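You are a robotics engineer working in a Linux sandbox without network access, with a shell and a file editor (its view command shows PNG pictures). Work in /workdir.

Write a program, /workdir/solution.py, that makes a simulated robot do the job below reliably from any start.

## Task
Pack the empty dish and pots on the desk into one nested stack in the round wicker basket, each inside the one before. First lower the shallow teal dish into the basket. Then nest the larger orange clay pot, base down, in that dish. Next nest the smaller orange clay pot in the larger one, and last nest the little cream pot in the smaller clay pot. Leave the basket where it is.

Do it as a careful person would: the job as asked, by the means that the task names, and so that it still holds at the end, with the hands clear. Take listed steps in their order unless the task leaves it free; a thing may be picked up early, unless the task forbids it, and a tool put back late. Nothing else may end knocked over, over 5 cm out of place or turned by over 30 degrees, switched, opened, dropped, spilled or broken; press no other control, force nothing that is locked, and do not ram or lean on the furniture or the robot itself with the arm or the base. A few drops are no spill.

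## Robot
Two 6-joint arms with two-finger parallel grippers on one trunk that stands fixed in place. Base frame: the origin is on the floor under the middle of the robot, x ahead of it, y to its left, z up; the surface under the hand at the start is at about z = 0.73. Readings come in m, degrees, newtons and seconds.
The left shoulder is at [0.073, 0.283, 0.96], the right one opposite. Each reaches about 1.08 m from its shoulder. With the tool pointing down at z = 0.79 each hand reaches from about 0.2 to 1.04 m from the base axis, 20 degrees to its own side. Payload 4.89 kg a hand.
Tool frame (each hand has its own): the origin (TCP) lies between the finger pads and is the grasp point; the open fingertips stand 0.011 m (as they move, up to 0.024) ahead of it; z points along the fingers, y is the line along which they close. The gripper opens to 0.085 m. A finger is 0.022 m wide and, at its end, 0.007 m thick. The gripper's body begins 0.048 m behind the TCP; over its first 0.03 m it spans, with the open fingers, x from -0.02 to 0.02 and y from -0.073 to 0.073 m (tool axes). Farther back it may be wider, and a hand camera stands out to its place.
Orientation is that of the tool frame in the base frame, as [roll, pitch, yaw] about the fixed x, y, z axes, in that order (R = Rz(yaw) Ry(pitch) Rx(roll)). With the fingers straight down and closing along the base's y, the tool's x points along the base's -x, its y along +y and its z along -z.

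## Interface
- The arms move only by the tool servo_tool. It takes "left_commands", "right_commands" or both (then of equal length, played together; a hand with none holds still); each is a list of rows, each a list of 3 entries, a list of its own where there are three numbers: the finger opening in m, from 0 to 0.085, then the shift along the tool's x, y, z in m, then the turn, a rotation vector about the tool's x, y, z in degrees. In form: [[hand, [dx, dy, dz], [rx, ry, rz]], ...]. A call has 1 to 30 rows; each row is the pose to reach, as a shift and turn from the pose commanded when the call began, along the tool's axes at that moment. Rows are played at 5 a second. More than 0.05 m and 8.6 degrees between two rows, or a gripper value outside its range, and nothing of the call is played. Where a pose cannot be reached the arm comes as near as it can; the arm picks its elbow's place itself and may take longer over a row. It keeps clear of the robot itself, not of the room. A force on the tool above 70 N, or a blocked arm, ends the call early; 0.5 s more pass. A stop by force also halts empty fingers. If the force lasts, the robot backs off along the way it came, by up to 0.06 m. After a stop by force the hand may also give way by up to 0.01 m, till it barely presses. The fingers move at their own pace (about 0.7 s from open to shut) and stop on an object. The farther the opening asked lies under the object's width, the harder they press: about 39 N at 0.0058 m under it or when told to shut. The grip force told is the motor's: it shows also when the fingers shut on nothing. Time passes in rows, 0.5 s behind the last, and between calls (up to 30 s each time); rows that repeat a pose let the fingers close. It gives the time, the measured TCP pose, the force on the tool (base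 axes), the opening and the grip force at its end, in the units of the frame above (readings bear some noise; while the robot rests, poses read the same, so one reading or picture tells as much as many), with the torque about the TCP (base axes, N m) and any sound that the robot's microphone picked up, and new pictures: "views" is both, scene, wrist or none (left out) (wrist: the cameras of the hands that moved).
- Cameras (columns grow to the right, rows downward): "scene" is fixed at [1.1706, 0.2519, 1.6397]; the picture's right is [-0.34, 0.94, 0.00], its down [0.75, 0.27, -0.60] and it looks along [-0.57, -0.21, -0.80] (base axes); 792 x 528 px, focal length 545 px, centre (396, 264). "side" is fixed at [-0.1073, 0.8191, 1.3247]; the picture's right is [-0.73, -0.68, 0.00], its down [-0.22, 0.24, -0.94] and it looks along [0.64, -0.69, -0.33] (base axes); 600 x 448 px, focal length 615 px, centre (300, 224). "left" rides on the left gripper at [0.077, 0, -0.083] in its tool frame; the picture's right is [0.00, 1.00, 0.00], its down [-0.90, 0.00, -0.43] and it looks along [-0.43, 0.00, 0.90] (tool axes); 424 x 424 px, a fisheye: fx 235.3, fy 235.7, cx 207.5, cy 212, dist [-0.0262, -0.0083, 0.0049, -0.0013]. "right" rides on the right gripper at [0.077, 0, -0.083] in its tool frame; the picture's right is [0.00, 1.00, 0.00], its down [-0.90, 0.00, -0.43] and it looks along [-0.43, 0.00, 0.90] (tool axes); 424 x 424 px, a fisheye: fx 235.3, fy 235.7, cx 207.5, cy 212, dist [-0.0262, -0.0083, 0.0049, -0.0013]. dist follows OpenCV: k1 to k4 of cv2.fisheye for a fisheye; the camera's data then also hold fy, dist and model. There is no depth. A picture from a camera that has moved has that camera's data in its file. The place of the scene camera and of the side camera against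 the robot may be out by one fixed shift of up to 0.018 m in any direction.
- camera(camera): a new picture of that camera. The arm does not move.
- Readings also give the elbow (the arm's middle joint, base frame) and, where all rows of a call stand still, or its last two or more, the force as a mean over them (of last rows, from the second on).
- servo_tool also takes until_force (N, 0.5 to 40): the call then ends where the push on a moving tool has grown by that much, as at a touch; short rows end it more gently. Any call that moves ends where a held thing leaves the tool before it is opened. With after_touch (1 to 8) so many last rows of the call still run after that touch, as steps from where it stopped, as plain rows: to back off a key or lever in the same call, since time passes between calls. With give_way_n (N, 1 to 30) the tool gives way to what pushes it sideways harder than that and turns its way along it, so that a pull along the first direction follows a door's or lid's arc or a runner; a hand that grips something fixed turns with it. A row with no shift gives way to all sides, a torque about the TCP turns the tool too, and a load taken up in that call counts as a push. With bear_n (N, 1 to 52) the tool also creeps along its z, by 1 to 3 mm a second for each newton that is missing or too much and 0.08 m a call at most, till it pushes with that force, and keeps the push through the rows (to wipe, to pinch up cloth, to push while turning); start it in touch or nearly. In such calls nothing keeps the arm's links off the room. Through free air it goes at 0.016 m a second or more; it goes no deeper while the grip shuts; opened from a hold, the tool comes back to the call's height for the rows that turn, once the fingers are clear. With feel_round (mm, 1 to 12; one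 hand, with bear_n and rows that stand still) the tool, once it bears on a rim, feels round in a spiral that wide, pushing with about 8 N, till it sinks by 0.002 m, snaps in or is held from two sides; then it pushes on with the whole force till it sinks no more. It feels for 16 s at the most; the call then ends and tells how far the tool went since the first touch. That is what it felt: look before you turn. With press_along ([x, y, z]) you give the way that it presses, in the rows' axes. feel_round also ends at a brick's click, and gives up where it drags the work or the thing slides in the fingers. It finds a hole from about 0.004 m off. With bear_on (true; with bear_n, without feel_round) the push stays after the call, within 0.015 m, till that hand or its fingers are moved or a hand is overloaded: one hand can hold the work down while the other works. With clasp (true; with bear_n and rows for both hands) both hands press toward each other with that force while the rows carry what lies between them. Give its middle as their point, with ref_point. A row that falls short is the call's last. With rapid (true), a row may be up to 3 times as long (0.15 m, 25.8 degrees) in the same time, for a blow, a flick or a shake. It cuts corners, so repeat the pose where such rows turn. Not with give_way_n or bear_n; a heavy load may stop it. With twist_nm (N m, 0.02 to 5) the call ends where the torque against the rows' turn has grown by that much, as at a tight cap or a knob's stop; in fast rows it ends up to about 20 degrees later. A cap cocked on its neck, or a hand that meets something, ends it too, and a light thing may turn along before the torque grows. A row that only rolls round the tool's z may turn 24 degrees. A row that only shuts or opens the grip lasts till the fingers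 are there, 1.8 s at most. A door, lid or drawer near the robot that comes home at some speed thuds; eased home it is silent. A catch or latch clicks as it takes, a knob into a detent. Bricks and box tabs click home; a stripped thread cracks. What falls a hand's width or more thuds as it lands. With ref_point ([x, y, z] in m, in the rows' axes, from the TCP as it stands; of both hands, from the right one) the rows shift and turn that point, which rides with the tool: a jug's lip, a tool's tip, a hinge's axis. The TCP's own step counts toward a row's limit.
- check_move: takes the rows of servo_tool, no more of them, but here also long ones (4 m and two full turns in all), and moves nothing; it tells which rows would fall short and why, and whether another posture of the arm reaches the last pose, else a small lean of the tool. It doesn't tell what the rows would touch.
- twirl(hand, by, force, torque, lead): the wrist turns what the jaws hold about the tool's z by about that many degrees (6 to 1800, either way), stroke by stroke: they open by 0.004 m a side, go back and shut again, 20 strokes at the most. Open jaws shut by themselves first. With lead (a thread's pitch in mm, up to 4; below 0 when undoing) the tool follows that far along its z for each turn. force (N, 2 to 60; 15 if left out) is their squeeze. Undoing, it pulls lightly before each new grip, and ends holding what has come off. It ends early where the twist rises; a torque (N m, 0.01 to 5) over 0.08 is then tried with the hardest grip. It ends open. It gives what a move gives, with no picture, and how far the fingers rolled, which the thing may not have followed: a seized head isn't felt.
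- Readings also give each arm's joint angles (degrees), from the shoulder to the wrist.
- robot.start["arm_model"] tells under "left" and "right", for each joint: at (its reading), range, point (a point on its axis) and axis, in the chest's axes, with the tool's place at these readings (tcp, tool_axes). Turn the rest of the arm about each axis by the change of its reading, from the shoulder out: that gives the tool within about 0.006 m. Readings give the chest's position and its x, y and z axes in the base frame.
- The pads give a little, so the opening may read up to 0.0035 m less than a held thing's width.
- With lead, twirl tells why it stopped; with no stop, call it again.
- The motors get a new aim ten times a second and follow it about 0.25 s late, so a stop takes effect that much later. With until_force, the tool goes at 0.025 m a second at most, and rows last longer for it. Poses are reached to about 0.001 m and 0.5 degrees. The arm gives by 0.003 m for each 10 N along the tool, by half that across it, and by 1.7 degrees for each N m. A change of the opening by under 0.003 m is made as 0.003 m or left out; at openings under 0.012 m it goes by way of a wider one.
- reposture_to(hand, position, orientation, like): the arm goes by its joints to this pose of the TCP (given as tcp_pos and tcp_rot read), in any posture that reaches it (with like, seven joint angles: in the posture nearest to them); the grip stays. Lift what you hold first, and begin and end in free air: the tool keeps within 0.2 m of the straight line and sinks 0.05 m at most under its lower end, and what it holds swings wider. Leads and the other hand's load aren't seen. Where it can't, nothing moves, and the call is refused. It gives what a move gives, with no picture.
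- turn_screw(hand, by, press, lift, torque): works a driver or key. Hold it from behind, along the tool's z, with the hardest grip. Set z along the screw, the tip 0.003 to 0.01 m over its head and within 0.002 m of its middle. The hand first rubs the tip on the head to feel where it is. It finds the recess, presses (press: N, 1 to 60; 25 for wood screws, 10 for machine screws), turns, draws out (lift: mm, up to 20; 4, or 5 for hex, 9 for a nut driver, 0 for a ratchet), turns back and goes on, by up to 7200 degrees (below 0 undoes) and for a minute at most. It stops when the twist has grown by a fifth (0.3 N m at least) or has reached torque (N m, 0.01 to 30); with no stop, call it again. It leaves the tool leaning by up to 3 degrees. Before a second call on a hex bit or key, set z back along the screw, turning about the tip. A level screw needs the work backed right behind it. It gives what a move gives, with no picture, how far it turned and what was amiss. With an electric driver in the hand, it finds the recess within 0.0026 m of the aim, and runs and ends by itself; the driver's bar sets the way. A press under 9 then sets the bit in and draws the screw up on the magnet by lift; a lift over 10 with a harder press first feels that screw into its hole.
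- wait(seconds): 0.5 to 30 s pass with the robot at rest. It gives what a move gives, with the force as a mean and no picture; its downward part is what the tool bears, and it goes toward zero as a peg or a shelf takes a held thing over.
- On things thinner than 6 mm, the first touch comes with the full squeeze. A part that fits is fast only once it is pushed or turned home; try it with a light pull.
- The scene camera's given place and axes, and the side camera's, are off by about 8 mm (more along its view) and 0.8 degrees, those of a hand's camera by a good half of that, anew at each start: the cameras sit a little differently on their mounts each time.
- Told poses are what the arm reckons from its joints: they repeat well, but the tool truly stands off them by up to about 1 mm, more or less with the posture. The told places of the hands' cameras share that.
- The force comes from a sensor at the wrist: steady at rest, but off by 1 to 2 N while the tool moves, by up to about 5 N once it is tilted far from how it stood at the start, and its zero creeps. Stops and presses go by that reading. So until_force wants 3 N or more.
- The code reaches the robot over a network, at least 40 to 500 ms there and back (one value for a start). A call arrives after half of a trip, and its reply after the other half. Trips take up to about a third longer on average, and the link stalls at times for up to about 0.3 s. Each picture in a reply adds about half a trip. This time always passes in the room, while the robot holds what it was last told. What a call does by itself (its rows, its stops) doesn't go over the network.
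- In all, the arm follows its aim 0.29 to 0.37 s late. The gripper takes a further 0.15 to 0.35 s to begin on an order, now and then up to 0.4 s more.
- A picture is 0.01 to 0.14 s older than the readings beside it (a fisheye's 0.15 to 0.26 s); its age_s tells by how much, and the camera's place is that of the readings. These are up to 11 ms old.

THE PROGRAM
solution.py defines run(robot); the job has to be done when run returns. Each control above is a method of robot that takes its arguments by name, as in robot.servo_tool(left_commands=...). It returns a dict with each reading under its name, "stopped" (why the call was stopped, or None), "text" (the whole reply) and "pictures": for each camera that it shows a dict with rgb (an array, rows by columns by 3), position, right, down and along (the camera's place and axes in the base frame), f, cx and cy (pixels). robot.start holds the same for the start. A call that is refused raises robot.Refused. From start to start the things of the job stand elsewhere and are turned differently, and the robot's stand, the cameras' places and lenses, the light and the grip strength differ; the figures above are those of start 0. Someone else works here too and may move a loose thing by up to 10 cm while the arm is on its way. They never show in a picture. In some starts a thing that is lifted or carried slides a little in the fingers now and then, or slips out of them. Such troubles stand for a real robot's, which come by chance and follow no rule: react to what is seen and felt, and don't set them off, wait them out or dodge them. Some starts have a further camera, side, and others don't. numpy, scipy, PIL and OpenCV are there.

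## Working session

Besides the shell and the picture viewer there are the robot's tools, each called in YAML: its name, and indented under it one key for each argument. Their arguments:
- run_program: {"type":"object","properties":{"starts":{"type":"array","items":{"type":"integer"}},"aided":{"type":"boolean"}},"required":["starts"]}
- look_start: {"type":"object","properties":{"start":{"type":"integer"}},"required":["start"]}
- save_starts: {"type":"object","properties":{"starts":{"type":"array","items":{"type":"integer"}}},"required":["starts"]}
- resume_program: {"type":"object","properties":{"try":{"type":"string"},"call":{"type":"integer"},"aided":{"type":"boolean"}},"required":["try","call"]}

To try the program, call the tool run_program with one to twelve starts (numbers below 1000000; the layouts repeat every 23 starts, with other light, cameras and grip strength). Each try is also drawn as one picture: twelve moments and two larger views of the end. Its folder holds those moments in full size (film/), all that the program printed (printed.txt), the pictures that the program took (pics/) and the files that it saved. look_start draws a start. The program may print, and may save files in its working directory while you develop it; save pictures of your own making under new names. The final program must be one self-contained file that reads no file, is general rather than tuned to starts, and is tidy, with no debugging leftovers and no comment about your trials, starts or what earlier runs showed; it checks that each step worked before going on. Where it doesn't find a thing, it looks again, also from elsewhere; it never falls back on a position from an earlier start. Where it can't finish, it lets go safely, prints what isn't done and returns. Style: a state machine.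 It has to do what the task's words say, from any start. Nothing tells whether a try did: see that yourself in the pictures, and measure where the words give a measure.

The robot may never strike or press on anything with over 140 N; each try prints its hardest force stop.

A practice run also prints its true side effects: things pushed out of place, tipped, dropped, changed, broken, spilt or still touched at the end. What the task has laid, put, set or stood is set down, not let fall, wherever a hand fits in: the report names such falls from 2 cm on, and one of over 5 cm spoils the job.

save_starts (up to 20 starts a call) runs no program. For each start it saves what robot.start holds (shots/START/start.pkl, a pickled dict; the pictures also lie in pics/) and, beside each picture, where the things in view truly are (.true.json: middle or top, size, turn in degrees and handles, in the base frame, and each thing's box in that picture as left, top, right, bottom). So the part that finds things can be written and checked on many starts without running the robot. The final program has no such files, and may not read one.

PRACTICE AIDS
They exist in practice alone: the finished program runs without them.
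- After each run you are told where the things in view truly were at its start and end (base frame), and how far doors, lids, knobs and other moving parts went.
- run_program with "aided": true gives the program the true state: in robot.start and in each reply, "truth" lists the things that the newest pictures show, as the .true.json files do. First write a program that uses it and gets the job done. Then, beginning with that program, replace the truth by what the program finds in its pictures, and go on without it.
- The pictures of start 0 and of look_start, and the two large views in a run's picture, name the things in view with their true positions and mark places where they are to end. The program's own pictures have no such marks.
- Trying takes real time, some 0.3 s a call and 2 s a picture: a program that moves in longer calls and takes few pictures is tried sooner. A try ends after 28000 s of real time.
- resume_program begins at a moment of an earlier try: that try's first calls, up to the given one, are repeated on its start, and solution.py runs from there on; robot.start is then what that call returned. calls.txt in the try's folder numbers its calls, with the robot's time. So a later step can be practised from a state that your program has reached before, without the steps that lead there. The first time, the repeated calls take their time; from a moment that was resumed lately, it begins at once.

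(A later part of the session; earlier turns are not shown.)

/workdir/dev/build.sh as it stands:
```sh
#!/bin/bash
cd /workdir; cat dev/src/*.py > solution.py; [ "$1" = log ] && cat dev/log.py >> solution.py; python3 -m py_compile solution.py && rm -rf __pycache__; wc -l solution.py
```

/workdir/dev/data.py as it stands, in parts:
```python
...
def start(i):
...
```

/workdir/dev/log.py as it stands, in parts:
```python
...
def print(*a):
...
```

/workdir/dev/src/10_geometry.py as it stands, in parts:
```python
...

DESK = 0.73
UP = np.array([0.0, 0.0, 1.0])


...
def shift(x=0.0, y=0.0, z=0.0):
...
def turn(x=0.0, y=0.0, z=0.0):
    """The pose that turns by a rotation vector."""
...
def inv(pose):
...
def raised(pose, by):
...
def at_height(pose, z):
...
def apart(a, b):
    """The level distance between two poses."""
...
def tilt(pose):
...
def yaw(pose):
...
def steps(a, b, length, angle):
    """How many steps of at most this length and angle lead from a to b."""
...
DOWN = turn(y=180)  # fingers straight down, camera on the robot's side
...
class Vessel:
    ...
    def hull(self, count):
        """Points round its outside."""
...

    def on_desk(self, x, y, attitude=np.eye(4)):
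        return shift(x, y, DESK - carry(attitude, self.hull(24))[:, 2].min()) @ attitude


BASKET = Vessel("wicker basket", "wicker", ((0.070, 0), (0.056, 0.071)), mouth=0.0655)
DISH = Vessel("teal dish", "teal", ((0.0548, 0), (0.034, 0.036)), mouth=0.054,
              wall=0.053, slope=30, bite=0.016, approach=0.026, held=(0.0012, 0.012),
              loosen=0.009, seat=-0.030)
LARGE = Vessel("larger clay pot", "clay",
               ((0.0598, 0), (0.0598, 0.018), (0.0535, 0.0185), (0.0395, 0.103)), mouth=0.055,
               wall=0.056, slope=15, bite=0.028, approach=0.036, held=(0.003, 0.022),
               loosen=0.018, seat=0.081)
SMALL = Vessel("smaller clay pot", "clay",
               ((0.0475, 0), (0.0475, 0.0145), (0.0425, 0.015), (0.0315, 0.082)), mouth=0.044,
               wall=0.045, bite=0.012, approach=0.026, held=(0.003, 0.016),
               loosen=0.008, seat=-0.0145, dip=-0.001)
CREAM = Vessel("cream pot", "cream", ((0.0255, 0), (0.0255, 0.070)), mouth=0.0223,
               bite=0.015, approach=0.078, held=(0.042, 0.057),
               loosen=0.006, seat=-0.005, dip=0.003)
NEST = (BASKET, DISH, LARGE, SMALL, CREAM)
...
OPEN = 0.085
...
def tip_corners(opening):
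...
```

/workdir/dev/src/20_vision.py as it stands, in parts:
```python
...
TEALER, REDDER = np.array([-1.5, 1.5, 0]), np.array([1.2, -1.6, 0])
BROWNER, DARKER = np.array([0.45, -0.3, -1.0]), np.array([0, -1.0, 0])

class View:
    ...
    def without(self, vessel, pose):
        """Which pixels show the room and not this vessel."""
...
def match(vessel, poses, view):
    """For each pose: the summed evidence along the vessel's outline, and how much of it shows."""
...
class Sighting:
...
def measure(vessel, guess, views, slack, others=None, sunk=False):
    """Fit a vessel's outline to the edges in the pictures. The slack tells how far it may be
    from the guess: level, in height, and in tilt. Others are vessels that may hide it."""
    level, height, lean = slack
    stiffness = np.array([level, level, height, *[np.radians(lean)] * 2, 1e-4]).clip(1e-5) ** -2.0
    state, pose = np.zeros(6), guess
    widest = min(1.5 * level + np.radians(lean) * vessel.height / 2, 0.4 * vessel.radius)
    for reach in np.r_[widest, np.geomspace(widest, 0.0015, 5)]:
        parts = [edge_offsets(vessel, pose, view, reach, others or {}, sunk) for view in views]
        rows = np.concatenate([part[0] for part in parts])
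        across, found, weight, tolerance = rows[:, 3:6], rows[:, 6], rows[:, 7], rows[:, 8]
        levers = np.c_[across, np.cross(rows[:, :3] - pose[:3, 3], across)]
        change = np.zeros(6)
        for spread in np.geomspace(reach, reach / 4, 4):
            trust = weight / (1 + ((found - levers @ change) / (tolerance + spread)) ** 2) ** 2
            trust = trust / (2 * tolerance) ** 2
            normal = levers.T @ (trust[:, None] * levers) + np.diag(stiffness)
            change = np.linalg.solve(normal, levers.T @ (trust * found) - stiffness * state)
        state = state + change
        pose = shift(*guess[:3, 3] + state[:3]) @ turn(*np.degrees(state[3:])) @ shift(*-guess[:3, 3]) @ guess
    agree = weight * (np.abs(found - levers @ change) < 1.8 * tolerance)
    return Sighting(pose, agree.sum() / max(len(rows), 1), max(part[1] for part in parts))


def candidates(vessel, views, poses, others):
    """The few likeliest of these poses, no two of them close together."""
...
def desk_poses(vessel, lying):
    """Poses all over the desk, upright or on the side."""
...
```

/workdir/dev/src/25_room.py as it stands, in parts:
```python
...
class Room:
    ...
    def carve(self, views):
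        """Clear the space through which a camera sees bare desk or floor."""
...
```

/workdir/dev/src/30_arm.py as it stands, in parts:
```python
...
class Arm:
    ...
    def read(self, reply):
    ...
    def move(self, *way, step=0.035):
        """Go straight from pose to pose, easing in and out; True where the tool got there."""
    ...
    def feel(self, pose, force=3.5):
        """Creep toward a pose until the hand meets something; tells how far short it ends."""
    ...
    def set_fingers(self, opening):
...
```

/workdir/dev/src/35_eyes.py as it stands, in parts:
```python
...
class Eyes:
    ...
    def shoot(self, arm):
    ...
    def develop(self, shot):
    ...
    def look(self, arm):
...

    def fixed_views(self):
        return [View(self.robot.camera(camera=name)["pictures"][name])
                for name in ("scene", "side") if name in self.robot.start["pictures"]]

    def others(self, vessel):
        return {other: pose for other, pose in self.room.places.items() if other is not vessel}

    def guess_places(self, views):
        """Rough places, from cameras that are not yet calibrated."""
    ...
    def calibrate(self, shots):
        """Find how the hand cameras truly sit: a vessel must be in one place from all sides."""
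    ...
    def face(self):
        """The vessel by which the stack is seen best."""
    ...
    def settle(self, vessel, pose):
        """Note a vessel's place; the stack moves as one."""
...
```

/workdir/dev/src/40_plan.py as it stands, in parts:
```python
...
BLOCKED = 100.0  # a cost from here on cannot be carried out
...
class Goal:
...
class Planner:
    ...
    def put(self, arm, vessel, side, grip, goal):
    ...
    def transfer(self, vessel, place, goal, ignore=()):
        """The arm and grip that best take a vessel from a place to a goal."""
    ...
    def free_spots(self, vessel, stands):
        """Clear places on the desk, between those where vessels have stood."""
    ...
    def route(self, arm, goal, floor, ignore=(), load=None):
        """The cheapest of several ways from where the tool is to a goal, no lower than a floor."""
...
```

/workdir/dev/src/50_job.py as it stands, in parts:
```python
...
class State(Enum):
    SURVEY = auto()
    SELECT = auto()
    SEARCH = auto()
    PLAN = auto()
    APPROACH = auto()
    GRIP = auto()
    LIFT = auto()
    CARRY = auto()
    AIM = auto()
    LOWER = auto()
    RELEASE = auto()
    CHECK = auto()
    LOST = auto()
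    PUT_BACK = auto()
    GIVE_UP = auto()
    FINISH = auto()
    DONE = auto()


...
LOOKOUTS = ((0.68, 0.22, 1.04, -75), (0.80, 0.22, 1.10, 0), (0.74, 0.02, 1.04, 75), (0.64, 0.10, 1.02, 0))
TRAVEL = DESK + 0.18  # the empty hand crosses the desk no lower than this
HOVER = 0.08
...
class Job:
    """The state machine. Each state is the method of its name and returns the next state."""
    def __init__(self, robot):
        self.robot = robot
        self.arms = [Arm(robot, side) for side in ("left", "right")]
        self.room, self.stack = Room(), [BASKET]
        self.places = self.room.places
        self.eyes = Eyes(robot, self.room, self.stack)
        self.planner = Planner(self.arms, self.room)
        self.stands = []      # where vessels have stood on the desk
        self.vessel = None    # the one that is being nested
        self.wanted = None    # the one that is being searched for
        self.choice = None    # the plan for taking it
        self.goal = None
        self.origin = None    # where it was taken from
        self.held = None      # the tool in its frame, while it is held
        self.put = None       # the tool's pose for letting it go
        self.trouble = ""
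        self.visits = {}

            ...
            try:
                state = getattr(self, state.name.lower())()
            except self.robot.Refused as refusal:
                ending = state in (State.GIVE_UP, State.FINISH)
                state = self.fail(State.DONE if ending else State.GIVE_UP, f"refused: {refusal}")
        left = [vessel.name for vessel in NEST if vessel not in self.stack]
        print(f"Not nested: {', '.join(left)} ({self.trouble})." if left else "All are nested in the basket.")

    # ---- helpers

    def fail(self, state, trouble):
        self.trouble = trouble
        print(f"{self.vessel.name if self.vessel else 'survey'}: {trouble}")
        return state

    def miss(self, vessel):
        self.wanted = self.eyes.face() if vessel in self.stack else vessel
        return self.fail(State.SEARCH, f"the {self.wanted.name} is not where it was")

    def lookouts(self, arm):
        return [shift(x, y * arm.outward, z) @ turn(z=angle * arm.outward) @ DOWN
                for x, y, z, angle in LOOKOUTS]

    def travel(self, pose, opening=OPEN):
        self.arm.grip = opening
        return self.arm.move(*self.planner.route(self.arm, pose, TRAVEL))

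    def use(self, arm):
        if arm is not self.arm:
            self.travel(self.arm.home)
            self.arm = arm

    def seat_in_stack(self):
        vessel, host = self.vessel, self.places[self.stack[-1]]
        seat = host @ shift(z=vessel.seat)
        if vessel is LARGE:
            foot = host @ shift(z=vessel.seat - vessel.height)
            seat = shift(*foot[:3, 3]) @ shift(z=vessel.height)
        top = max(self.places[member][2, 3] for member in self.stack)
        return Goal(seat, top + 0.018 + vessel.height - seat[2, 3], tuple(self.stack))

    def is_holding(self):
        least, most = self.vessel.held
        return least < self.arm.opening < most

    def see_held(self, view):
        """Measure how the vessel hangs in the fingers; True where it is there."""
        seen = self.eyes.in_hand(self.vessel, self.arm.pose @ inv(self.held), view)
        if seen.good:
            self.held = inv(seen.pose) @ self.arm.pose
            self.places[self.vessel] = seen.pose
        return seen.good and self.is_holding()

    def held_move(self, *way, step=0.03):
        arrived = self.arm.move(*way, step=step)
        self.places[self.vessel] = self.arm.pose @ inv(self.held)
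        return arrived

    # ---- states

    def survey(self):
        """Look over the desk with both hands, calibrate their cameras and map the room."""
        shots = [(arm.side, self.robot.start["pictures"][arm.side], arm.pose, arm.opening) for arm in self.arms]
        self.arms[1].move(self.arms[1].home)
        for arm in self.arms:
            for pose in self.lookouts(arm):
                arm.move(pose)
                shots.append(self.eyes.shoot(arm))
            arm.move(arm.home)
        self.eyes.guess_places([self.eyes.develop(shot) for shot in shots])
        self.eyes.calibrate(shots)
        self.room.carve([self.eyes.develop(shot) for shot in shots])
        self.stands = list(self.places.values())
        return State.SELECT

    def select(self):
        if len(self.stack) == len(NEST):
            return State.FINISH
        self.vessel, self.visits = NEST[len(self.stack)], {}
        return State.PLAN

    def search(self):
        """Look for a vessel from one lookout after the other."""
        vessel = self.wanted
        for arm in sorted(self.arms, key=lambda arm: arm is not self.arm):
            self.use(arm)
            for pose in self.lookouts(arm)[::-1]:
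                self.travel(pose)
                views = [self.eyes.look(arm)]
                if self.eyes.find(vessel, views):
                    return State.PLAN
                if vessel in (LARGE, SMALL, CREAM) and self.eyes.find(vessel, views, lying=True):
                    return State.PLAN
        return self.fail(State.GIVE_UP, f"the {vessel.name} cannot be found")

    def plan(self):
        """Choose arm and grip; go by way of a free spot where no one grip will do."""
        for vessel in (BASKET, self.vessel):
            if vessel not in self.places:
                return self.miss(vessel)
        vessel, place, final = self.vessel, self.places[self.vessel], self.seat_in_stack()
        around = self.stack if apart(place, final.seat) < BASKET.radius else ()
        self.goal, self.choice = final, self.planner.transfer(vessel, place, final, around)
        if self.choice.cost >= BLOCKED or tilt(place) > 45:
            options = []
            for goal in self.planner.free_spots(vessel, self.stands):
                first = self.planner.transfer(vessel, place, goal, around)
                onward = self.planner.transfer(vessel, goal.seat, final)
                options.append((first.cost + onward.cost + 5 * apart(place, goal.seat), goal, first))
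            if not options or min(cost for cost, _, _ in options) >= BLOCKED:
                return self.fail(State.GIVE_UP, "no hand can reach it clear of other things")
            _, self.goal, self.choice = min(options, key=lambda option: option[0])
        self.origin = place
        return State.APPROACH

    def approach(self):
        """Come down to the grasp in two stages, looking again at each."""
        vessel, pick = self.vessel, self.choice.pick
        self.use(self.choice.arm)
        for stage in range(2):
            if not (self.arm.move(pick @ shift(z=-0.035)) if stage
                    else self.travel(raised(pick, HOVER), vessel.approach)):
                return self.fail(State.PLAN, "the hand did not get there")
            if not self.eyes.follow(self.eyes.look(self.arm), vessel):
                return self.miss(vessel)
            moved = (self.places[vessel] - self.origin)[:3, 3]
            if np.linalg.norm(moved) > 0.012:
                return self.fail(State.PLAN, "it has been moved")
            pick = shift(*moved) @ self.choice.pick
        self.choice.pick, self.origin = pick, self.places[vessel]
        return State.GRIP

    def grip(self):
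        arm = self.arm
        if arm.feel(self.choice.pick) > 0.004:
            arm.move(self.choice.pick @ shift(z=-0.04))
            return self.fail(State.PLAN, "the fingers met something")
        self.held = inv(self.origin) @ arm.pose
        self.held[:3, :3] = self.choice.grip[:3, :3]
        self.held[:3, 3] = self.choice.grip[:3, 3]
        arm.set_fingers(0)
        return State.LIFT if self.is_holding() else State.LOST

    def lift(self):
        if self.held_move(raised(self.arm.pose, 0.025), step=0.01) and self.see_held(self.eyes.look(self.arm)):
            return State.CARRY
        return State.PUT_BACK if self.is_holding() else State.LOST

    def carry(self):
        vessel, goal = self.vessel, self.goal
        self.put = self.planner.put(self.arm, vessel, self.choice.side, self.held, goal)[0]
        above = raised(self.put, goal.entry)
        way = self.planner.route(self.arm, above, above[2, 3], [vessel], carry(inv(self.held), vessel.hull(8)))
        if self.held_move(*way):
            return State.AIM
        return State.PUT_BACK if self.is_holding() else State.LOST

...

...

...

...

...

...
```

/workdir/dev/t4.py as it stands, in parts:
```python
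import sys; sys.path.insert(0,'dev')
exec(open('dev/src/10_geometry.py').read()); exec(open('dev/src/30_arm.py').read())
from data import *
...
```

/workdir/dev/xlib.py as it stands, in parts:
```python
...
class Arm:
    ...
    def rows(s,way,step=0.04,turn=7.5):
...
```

View /workdir/dev/out/a.jpg

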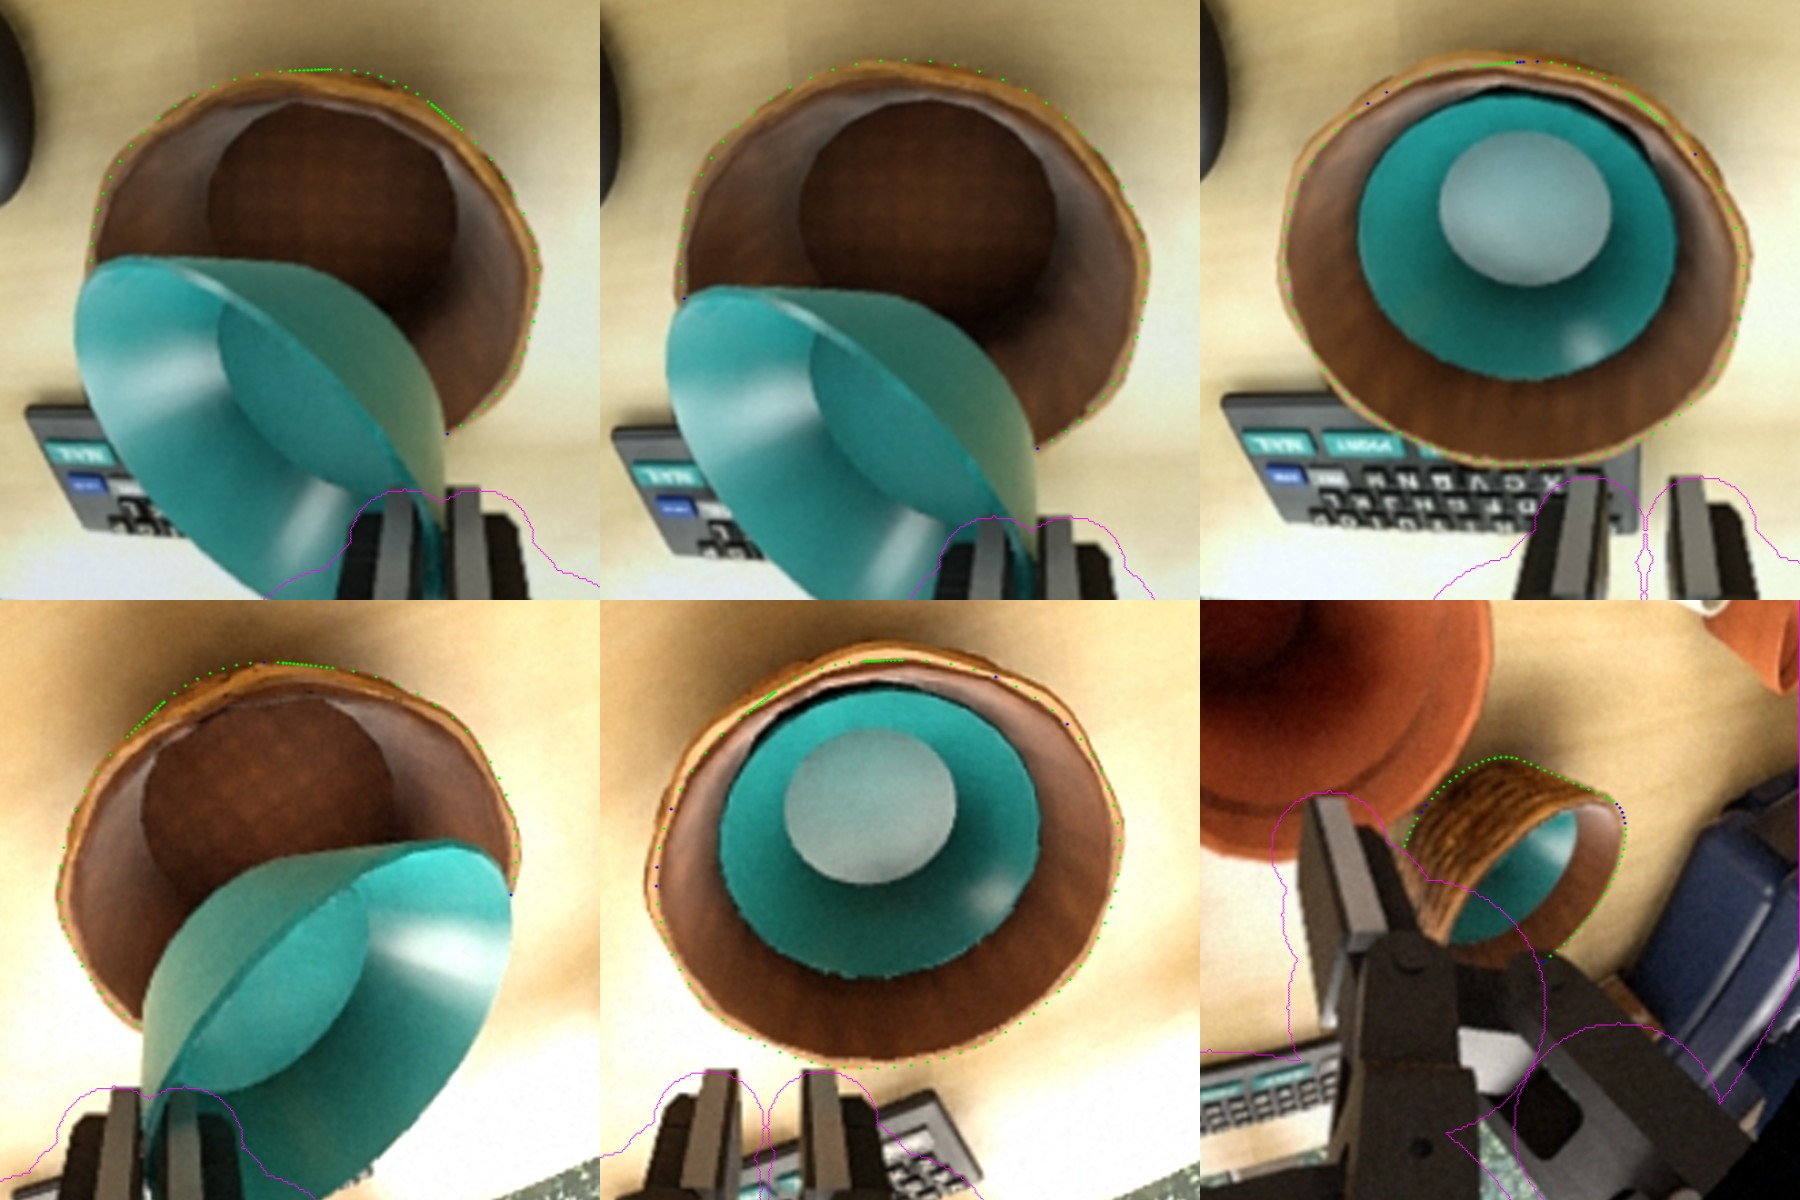

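```bash
cd /workdir/dev && cp -r src src_012 && python3 - <<'E'
import re
def sub(path,old,new,count=1):
    s=open(path).read(); assert s.count(old)>=1,(path,old); open(path,'w').write(s.replace(old,new,count))
sub('src/20_vision.py',"np.array([0.45, -0.3, -1.0])","np.array([1.7, -2.7, 0.7])")
sub('src/10_geometry.py',"bite=0.012, approach=0.026, held=(0.003, 0.016),\n               loosen=0.008, seat=-0.0145, dip=-0.001)","bite=0.011, approach=0.026, held=(0.003, 0.016),\n               loosen=0.008, seat=-0.004, dip=0.001)")
sub('src/10_geometry.py',"bite=0.015, approach=0.078","bite=0.013, approach=0.078")
p='src/35_eyes.py'
s=open(p).read()
a=s.index("    def fixed_views(self):"); b=s.index("    def others(self")
s=s[:a]+s[b:]
a=s.index("    def on_desk(self")
s=s[:a]+'''    def over_basket(self, pose):
        return BASKET in self.room.places and apart(pose, self.room.places[BASKET]) < BASKET.radius

    def at_rest(self, vessel, guess, views):
        """Measure a vessel that rests where it is guessed, give or take a little."""
        others = self.others(vessel)
        if vessel not in self.stack and self.over_basket(guess):
            return measure(vessel, guess, views, (0.004, 0.005, 4), others, sunk=vessel in (SMALL, CREAM))
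        if tilt(guess) > LYING:
            return measure(vessel, guess, views, (0.008, 0.003, 10), others)
        if vessel in self.stack:
            moved = shift(*(guess - self.room.places.get(vessel, guess))[:2, 3])
            others = {other: moved @ pose if other in self.stack else pose for other, pose in others.items()}
        seen = measure(vessel, guess, views, (0.008, 0.0005, 0), others)
        return Sighting(at_height(seen.pose, guess[2, 3]), seen.support, seen.seen)

    def find(self, vessel, view, near=None):
        """Search a picture for a vessel, upright or fallen over; True where it was found."""
        others = self.others(vessel)
        if vessel in self.stack:
            others = {other: pose for other, pose in others.items() if other not in self.stack}
        sightings = []
        for lying in (False, True) if vessel in NEST[max(2, len(self.stack)):] else (False,):
            poses = desk_poses(vessel, lying)
            if vessel in self.stack[1:]:
                poses[:, 2, 3] = self.room.places[vessel][2, 3]
            if near is not None:
                poses = poses[np.linalg.norm(poses[:, :2, 3] - near[:2, 3], axis=1) < 0.14]
            sightings += [self.at_rest(vessel, guess, [view])
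                          for guess in candidates(vessel, [view], poses, others)]
            if any(seen.support > 0.9 and seen.seen > 0.6 for seen in sightings):
                break
        sightings = [seen for seen in sightings if seen.support > 0.72 and seen.seen > 0.4]
        if sightings:
            self.settle(vessel, max(sightings, key=lambda seen: seen.support * seen.seen ** 0.3).pose)
        return bool(sightings)

    def follow(self, view, focus, skip=None):
        """Check every vessel that should show in a picture, as someone may have moved it.
        True where the one in focus was seen."""
        focus = self.face() if focus in self.stack else focus
        confirmed = False
        for vessel in (self.face(), *NEST[len(self.stack):]):
            if vessel is skip or vessel not in self.room.places:
                continue
            old = self.room.places[vessel]
            seen = self.at_rest(vessel, old, [view])
            if vessel is focus and seen.good:
                self.settle(vessel, seen.pose)
                confirmed = True
            elif vessel is focus or (seen.seen > 0.5 and not seen.good):
                confirmed |= self.find(vessel, view, old) and vessel is focus
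        return confirmed

    def refine(self, vessel, view):
        """Measure where just in the stack its innermost vessel sits."""
        seen = measure(vessel, self.room.places[vessel], [view], (0.002, 0, 0),
                       self.others(vessel), sunk=vessel is SMALL)
        if seen.good:
            self.room.places[vessel] = seen.pose

    def in_hand(self, vessel, guess, view):
        seen = measure(vessel, guess, [view], (0.006, 0.006, 8), self.others(vessel))
        if not seen.good:
            seen = measure(vessel, seen.pose, [view], (0.012, 0.012, 15), self.others(vessel))
        return seen


'''
open(p,'w').write(s)
sub('src/10_geometry.py',"DESK = 0.73\n","DESK = 0.73\nLYING = 45  # a vessel that tilts by more lies on its side\n")
sub('src/40_plan.py',"tilt(place) > 45","tilt(place) > LYING")
p='src/50_job.py'
s=open(p).read()
a=s.index("    # ---- helpers")
s=s[:a]+'''    # ---- helpers

    def fail(self, state, trouble):
        self.trouble = trouble
        print(f"{self.vessel.name if self.vessel else 'survey'}: {trouble}")
        return state

    def miss(self, vessel):
        vessel = self.eyes.face() if vessel in self.stack else vessel
        if vessel not in self.missing:
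            self.missing.append(vessel)
        return self.fail(State.SEARCH if self.held is None else State.PUT_BACK,
                         f"the {vessel.name} is not seen where it should be")

    def mishap(self, trouble):
        """Something went wrong with a vessel in the hand."""
        if self.is_holding():
            return self.fail(State.PUT_BACK, trouble)
        return self.fail(State.LOST, "it is not in the fingers")

    def lookouts(self, arm):
        return [shift(x, y * arm.outward, z) @ turn(z=angle * arm.outward) @ DOWN
                for x, y, z, angle in LOOKOUTS]

    def travel(self, pose, opening=OPEN):
        self.arm.grip = opening
        return self.arm.move(*self.planner.route(self.arm, pose, TRAVEL))

    def use(self, arm):
        if arm is not self.arm:
            self.travel(self.arm.home)
            self.arm = arm

    def seat_in_stack(self):
        vessel, host = self.vessel, self.places[self.stack[-1]]
        seat = host @ shift(z=vessel.seat)
        if vessel is LARGE:
            foot = host @ shift(z=vessel.seat - vessel.height)
            seat = shift(*foot[:3, 3]) @ shift(z=vessel.height)
        top = max(self.places[member][2, 3] for member in self.stack)
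        return Goal(seat, top + 0.018 + vessel.height - seat[2, 3], tuple(self.stack))

    def is_holding(self):
        least, most = self.vessel.held
        return least < self.arm.opening < most

    def see_held(self, view):
        """Measure how the vessel hangs in the fingers; True where it is there."""
        seen = self.eyes.in_hand(self.vessel, self.arm.pose @ inv(self.held), view)
        if seen.good:
            self.held = inv(seen.pose) @ self.arm.pose
            self.places[self.vessel] = seen.pose
        return seen.good and self.is_holding()

    def held_move(self, *way, step=0.03):
        arrived = self.arm.move(*way, step=step)
        self.places[self.vessel] = self.arm.pose @ inv(self.held)
        return arrived and self.is_holding()

    def bring(self, goal):
        """Carry the held vessel to above a goal; True where it got there."""
        vessel = self.vessel
        self.put, cost = self.planner.put(self.arm, vessel, self.choice.side, self.held, goal)
        if cost > HOPELESS:
            return False
        above, load = raised(self.put, goal.entry), carry(inv(self.held), vessel.hull(8))
        return self.held_move(*self.planner.route(self.arm, above, above[2, 3], [vessel], load))

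    def let_go(self):
        arm = self.arm
        arm.set_fingers(arm.opening + self.vessel.loosen)
        self.held = None
        arm.move(raised(arm.pose, 0.03), step=0.006)
        arm.move(raised(arm.pose, HOVER - 0.03))

    def set_down(self):
        """Stand the held vessel on the desk, as near as can be to where it was taken."""
        vessel = self.vessel
        goals = self.planner.free_spots(vessel, [self.origin, *self.stands])
        for goal in sorted(goals, key=lambda goal: apart(goal.seat, self.origin))[:6]:
            if self.bring(goal) or not self.is_holding():
                break
        if self.is_holding():
            lowest = carry(self.arm.pose @ inv(self.held), vessel.hull(24))[:, 2].min()
            self.arm.feel(raised(self.arm.pose, DESK - 0.01 - lowest))
        self.places[vessel] = self.arm.pose @ inv(self.held)
        self.let_go()

    def is_seated(self, pose):
        off = (inv(self.seat_in_stack().seat) @ pose)[:3, 3]
        return np.linalg.norm(off[:2]) < 0.014 and -0.018 < off[2] < 0.012 and tilt(pose) < 12

    # ---- states

    def survey(self):
        """Look over the desk with both hands, calibrate their cameras and map the room."""
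        shots = [(arm.side, self.robot.start["pictures"][arm.side], arm.pose, arm.opening)
                 for arm in self.arms]
        self.arms[1].move(self.arms[1].home)
        for arm in self.arms:
            for pose in self.lookouts(arm):
                arm.move(pose)
                shots.append(self.eyes.shoot(arm))
            if not arm.move(arm.home):
                return self.fail(State.GIVE_UP, f"the {arm.side} arm is blocked")
        self.eyes.guess_places([self.eyes.develop(shot) for shot in shots])
        self.eyes.calibrate(shots)
        self.room.carve([self.eyes.develop(shot) for shot in shots])
        self.stands = list(self.places.values())
        self.missing = [vessel for vessel in NEST if vessel not in self.places]
        return State.SELECT

    def select(self):
        if len(self.stack) == len(NEST):
            return State.FINISH
        self.vessel, self.visits = NEST[len(self.stack)], {}
        return State.PLAN

    def search(self):
        """Look for a missing vessel from one lookout after the other."""
        vessel = self.missing.pop(0)
        for arm in sorted(self.arms, key=lambda arm: arm is not self.arm):
            self.use(arm)
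            for pose in self.lookouts(arm)[::-1]:
                self.travel(pose)
                if self.eyes.find(vessel, self.eyes.look(arm)):
                    return State.PLAN
        return self.fail(State.GIVE_UP, f"the {vessel.name} cannot be found")

    def plan(self):
        """Choose arm and grip; go by way of a free spot where no one grip will do."""
        if self.missing:
            return State.SEARCH
        vessel, place, final = self.vessel, self.places[self.vessel], self.seat_in_stack()
        around = self.stack if self.eyes.over_basket(place) else ()
        self.goal, self.choice = final, self.planner.transfer(vessel, place, final, around)
        if self.choice.cost >= BLOCKED or tilt(place) > LYING:
            options = []
            for goal in self.planner.free_spots(vessel, self.stands):
                first = self.planner.transfer(vessel, place, goal, around)
                onward = self.planner.transfer(vessel, goal.seat, final)
                options.append((first.cost + onward.cost + 5 * apart(place, goal.seat), goal, first))
            if not options or min(cost for cost, _, _ in options) >= BLOCKED:
                return self.fail(State.GIVE_UP, "no hand can reach it clear of other things")
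            _, self.goal, self.choice = min(options, key=lambda option: option[0])
        self.origin = place
        return State.APPROACH

    def approach(self):
        """Come down to the grasp in two stages, looking again at each."""
        vessel, pick = self.vessel, self.choice.pick
        self.use(self.choice.arm)
        for stage in range(2):
            if not (self.arm.move(pick @ shift(z=-0.035)) if stage
                    else self.travel(raised(pick, HOVER), vessel.approach)):
                return self.fail(State.PLAN, "the hand did not get there")
            if not self.eyes.follow(self.eyes.look(self.arm), vessel):
                return self.miss(vessel)
            place = self.places[vessel]
            pick = place @ inv(self.origin) @ self.choice.pick
            if steps(pick, self.choice.pick, 0.012, 10) > 1:
                return self.fail(State.PLAN, "it has been moved")
        self.choice.pick, self.origin = pick, place
        return State.GRIP

    def grip(self):
        arm = self.arm
        if arm.feel(self.choice.pick) > 0.004:
            arm.move(self.choice.pick @ shift(z=-0.04))
            return self.fail(State.PLAN, "the fingers met something")
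        self.held = self.choice.grip
        arm.set_fingers(0)
        return State.LIFT if self.is_holding() else self.fail(State.LOST, "the fingers missed it")

    def lift(self):
        if not self.held_move(raised(self.arm.pose, 0.025), step=0.01):
            return self.mishap("it did not come up")
        if not self.see_held(self.eyes.look(self.arm)):
            return self.mishap("it does not hang as it should")
        return State.CARRY

    def carry(self):
        return State.AIM if self.bring(self.goal) else self.mishap("it did not get there")

    def aim(self):
        """Look at the held vessel and at the stack, and line them up."""
        vessel, view = self.vessel, self.eyes.look(self.arm)
        if not self.see_held(view):
            return self.mishap("it does not hang as it should")
        if self.goal.hosts:
            host, before = self.stack[-1], self.goal.seat
            view.clear = view.without(vessel, self.places[vessel])
            if not self.eyes.follow(view, host, skip=vessel):
                return self.miss(host)
            if host is not self.eyes.face():
                self.eyes.refine(host, view)
            self.goal = self.seat_in_stack()
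            if apart(before, self.goal.seat) > 0.02:
                return self.fail(State.CARRY, "the stack has been moved")
        grip = self.goal.release(vessel, self.choice.side, self.held)
        spin = yaw(inv(self.goal.seat) @ self.put) - yaw(grip)
        self.put = self.goal.seat @ turn(z=spin) @ grip
        above = raised(self.put, self.goal.entry)
        if steps(self.arm.pose, above, 0.02, 12) > 1:
            return self.fail(State.CARRY, "it has slid in the fingers")
        far_off = steps(self.arm.pose, above, 0.008, 5) > 1
        if not self.held_move(above, step=0.015):
            return self.mishap("it did not get there")
        return State.AIM if far_off else State.LOWER

    def lower(self):
        """Go down until the vessel bears, or as far as the fingers have room."""
        vessel, arm, above = self.vessel, self.arm, self.arm.pose
        end = raised(self.put, -0.004 if vessel is DISH else -0.008)
        if self.goal.hosts:
            tips = carry(inv(self.places[self.goal.hosts[-1]]) @ end, tip_corners(arm.opening))
            end = raised(end, max(0, -vessel.dip - tips[:, 2].min()))
        short = arm.feel(end)
        self.places[vessel] = arm.pose @ inv(self.held)
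        if self.is_holding() and short < 0.018:
            return State.RELEASE
        if self.is_holding() and self.held_move(above, step=0.015):
            return self.fail(State.AIM, "it caught on the way down")
        return self.mishap("it is stuck")

    def release(self):
        self.let_go()
        return State.CHECK if self.goal.hosts else State.RELOCATE

    def check(self):
        """See that the vessel rests upright in its seat, if need be from a second viewpoint."""
        vessel, sightings = self.vessel, []
        for viewpoint in (None, shift(x=-0.04, z=0.05) @ self.arm.pose):
            if viewpoint is not None:
                self.arm.move(viewpoint)
            view = self.eyes.look(self.arm)
            landed, self.places[vessel] = self.places[vessel], self.seat_in_stack().seat
            self.eyes.follow(view, self.stack[-1], skip=vessel)
            for guess in (self.seat_in_stack().seat, landed):
                seen = self.eyes.at_rest(vessel, guess, [view])
                if seen.good and self.is_seated(seen.pose):
                    self.places[vessel] = seen.pose
                    self.stack.append(vessel)
                    return State.SELECT
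                sightings.append(seen)
            self.places[vessel] = landed
        best = max(sightings, key=lambda seen: seen.support * seen.good)
        if not best.good:
            return self.miss(vessel)
        self.places[vessel] = best.pose
        return self.fail(State.PLAN, "it sits askew")

    def lost(self):
        """The fingers are empty: open them and draw back."""
        self.let_go()
        return State.CHECK if self.eyes.over_basket(self.places[self.vessel]) else State.RELOCATE

    def put_back(self):
        self.set_down()
        return State.RELOCATE

    def relocate(self):
        """See where on the desk the vessel has come to rest."""
        vessel, last = self.vessel, self.places[self.vessel]
        self.places[vessel] = vessel.on_desk(*last[:2, 3])
        return State.PLAN if self.eyes.follow(self.eyes.look(self.arm), vessel) else self.miss(vessel)

    def give_up(self):
        if self.held is not None:
            self.set_down()
        return State.FINISH

    def finish(self):
        if self.room.gaps is not None:
            self.travel(self.arm.home)
        return State.DONE


def run(robot):
    Job(robot).run()
'''
s=s.replace("    PUT_BACK = auto()\n","    PUT_BACK = auto()\n    RELOCATE = auto()\n")
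s=s.replace("        self.wanted = None    # the one that is being searched for\n","        self.missing = []     # those that have to be searched for\n")
open(p,'w').write(s)
sub('src/40_plan.py',"SPINS =","HOPELESS = 110.0  # the same, with a little room for a grip that has turned out differently\nSPINS =")
E
grep -n "on_desk\|in_stack\|\.find(" src/*.py t6.py t7.py | head -30; cd .. && dev/build.sh log
```

```text
src/10_geometry.py:140:    def on_desk(self, x, y, attitude=np.eye(4)):
src/20_vision.py:280:    poses = np.array([vessel.on_desk(0, 0, attitude) for attitude in attitudes])[:, None].repeat(len(x), 1)
src/35_eyes.py:126:                confirmed |= self.find(vessel, view, old) and vessel is focus
src/40_plan.py:77:            seat = vessel.on_desk(*(a + share * (b - a))[:2, 3])
src/50_job.py:100:    def seat_in_stack(self):
src/50_job.py:156:        off = (inv(self.seat_in_stack().seat) @ pose)[:3, 3]
src/50_job.py:192:                if self.eyes.find(vessel, self.eyes.look(arm)):
src/50_job.py:200:        vessel, place, final = self.vessel, self.places[self.vessel], self.seat_in_stack()
src/50_job.py:263:            self.goal = self.seat_in_stack()
src/50_job.py:303:            landed, self.places[vessel] = self.places[vessel], self.seat_in_stack().seat
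src/50_job.py:305:            for guess in (self.seat_in_stack().seat, landed):
src/50_job.py:331:        self.places[vessel] = vessel.on_desk(*last[:2, 3])
t7.py:6:    TP={V[n]:V[n].on_desk(*T[n]['centre'][:2]) for n in V}
1262 solution.py
```

```bash
cd /workdir/dev && python3 - <<'E'
def sub(path,old,new,count=1):
    s=open(path).read(); assert s.count(old)>=1,(path,old); open(path,'w').write(s.replace(old,new,count))
sub('src/20_vision.py',"np.cross(rows[:, :3] - pose[:3, 3], across)]","np.cross(rows[:, :3] - pose[:3, 3], across) @ pose[:3, :3]]")
sub('src/20_vision.py',"pose = shift(*guess[:3, 3] + state[:3]) @ turn(*np.degrees(state[3:])) @ shift(*-guess[:3, 3]) @ guess","pose = shift(*state[:3]) @ guess @ turn(*np.degrees(state[3:]))")
E
cat t7.py | head -30; cd .. && dev/build.sh log
cat > dev/summ.py <<'E'
import sys,glob,re,os
for d in sorted(glob.glob(f'/workdir/runs/{sys.argv[1]}_*'),key=lambda d:int(d.split('start')[-1])):
    if not os.path.exists(d+'/log.txt'): print(d,'no log'); continue
    L=open(d+'/log.txt').read().splitlines()
    notes=[l.strip()[:110] for l in L if not re.match(r'\s*\d+ +[\d.]+ [a-z]',l)]
    # falls: true z at lower minus true z at release
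    falls=[];last=None;errs=[]
    for l in L:
        m=re.match(r'\s*\d+ +[\d.]+ (\w+) +(\w) \[([^\]]*)\] t([\d.]+) err\[([^\]]*)\]',l)
        if not m: continue
        z=float(m[3].split(',')[2]); e=[int(v) for v in m[5].split(',')]
        if m[1]=='lower': last=z
        if m[1]=='check' and last: falls.append('%s%d/t%s'%(m[2],round(1000*(last-z)),m[4])); last=None
        if m[1] in('approach','lift','aim','check'):
            for mm in re.finditer(r'(\w) \[[^\]]*\] t[\d.]+ err\[([^\]]*)\] t\d+(?: q([\d.]+)/([\d.]+))?',l):
                e=max(abs(int(v)) for v in mm[2].split(','))
                if e>4 or (mm[3] and float(mm[3])<0.72): errs.append(f'{m[1]}:{mm[1]}:{e}:q{mm[3]}')
    print(os.path.basename(d),L[-2].split()[:2],' '.join(falls),'|',' '.join(errs)); 
    for n in notes:
        if 'All are' not in n: print('      ',n)
E
```

```text
from lib import *
import time
ims=[]
for i in range(int(sys.argv[1]),int(sys.argv[2])):
    s,T=start(i); vs=views_of(s); t=time.time(); out=[]; items={k:[] for k in vs}
    TP={V[n]:V[n].on_desk(*T[n]['centre'][:2]) for n in V}
    for n in ('dish','large','small','basket','cream'):
        v=V[n]; c=candidates(v,list(vs.values()),desk_places(v),{})
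        R=[];W=[]
        for p,sc in c:
            ms={k:measure(v,p,[w],(0.015,0.006,0.3)) for k,w in vs.items()}
            ok=np.linalg.norm(p[:2,3]-T[n]['centre'][:2])<0.025
            ev=np.sum([match(v,m.pose[None],vs[k]) for k,m in ms.items()],0)[:,0]
            q=sum(m.support*m.seen for m in ms.values())/(0.3+sum(m.seen for m in ms.values()))
            (R if ok else W).append((q*ev[0]/(ev[1]+0.3),q,ev[0]/(ev[1]+0.3)))
            if ok:
                for k,m in ms.items(): items[k].append((v,m.pose))
        r=max(R); w=max(W+[(0,0,0)])
        out.append('%s %.2f,%.2f/%.2f,%.2f%s'%(n[:3],r[1],r[2],w[1],w[2],' !' if w[0]>=r[0]*0.8 else '  '))
    print(i,' '.join(out),'%.1fs'%(time.time()-t))
    if len(ims)<6: ims+=[draw(vs[k],items[k]) for k in('left','right')]
sheet([x[200:700] for x in ims],'out/a.jpg',2)
1262 solution.py
```

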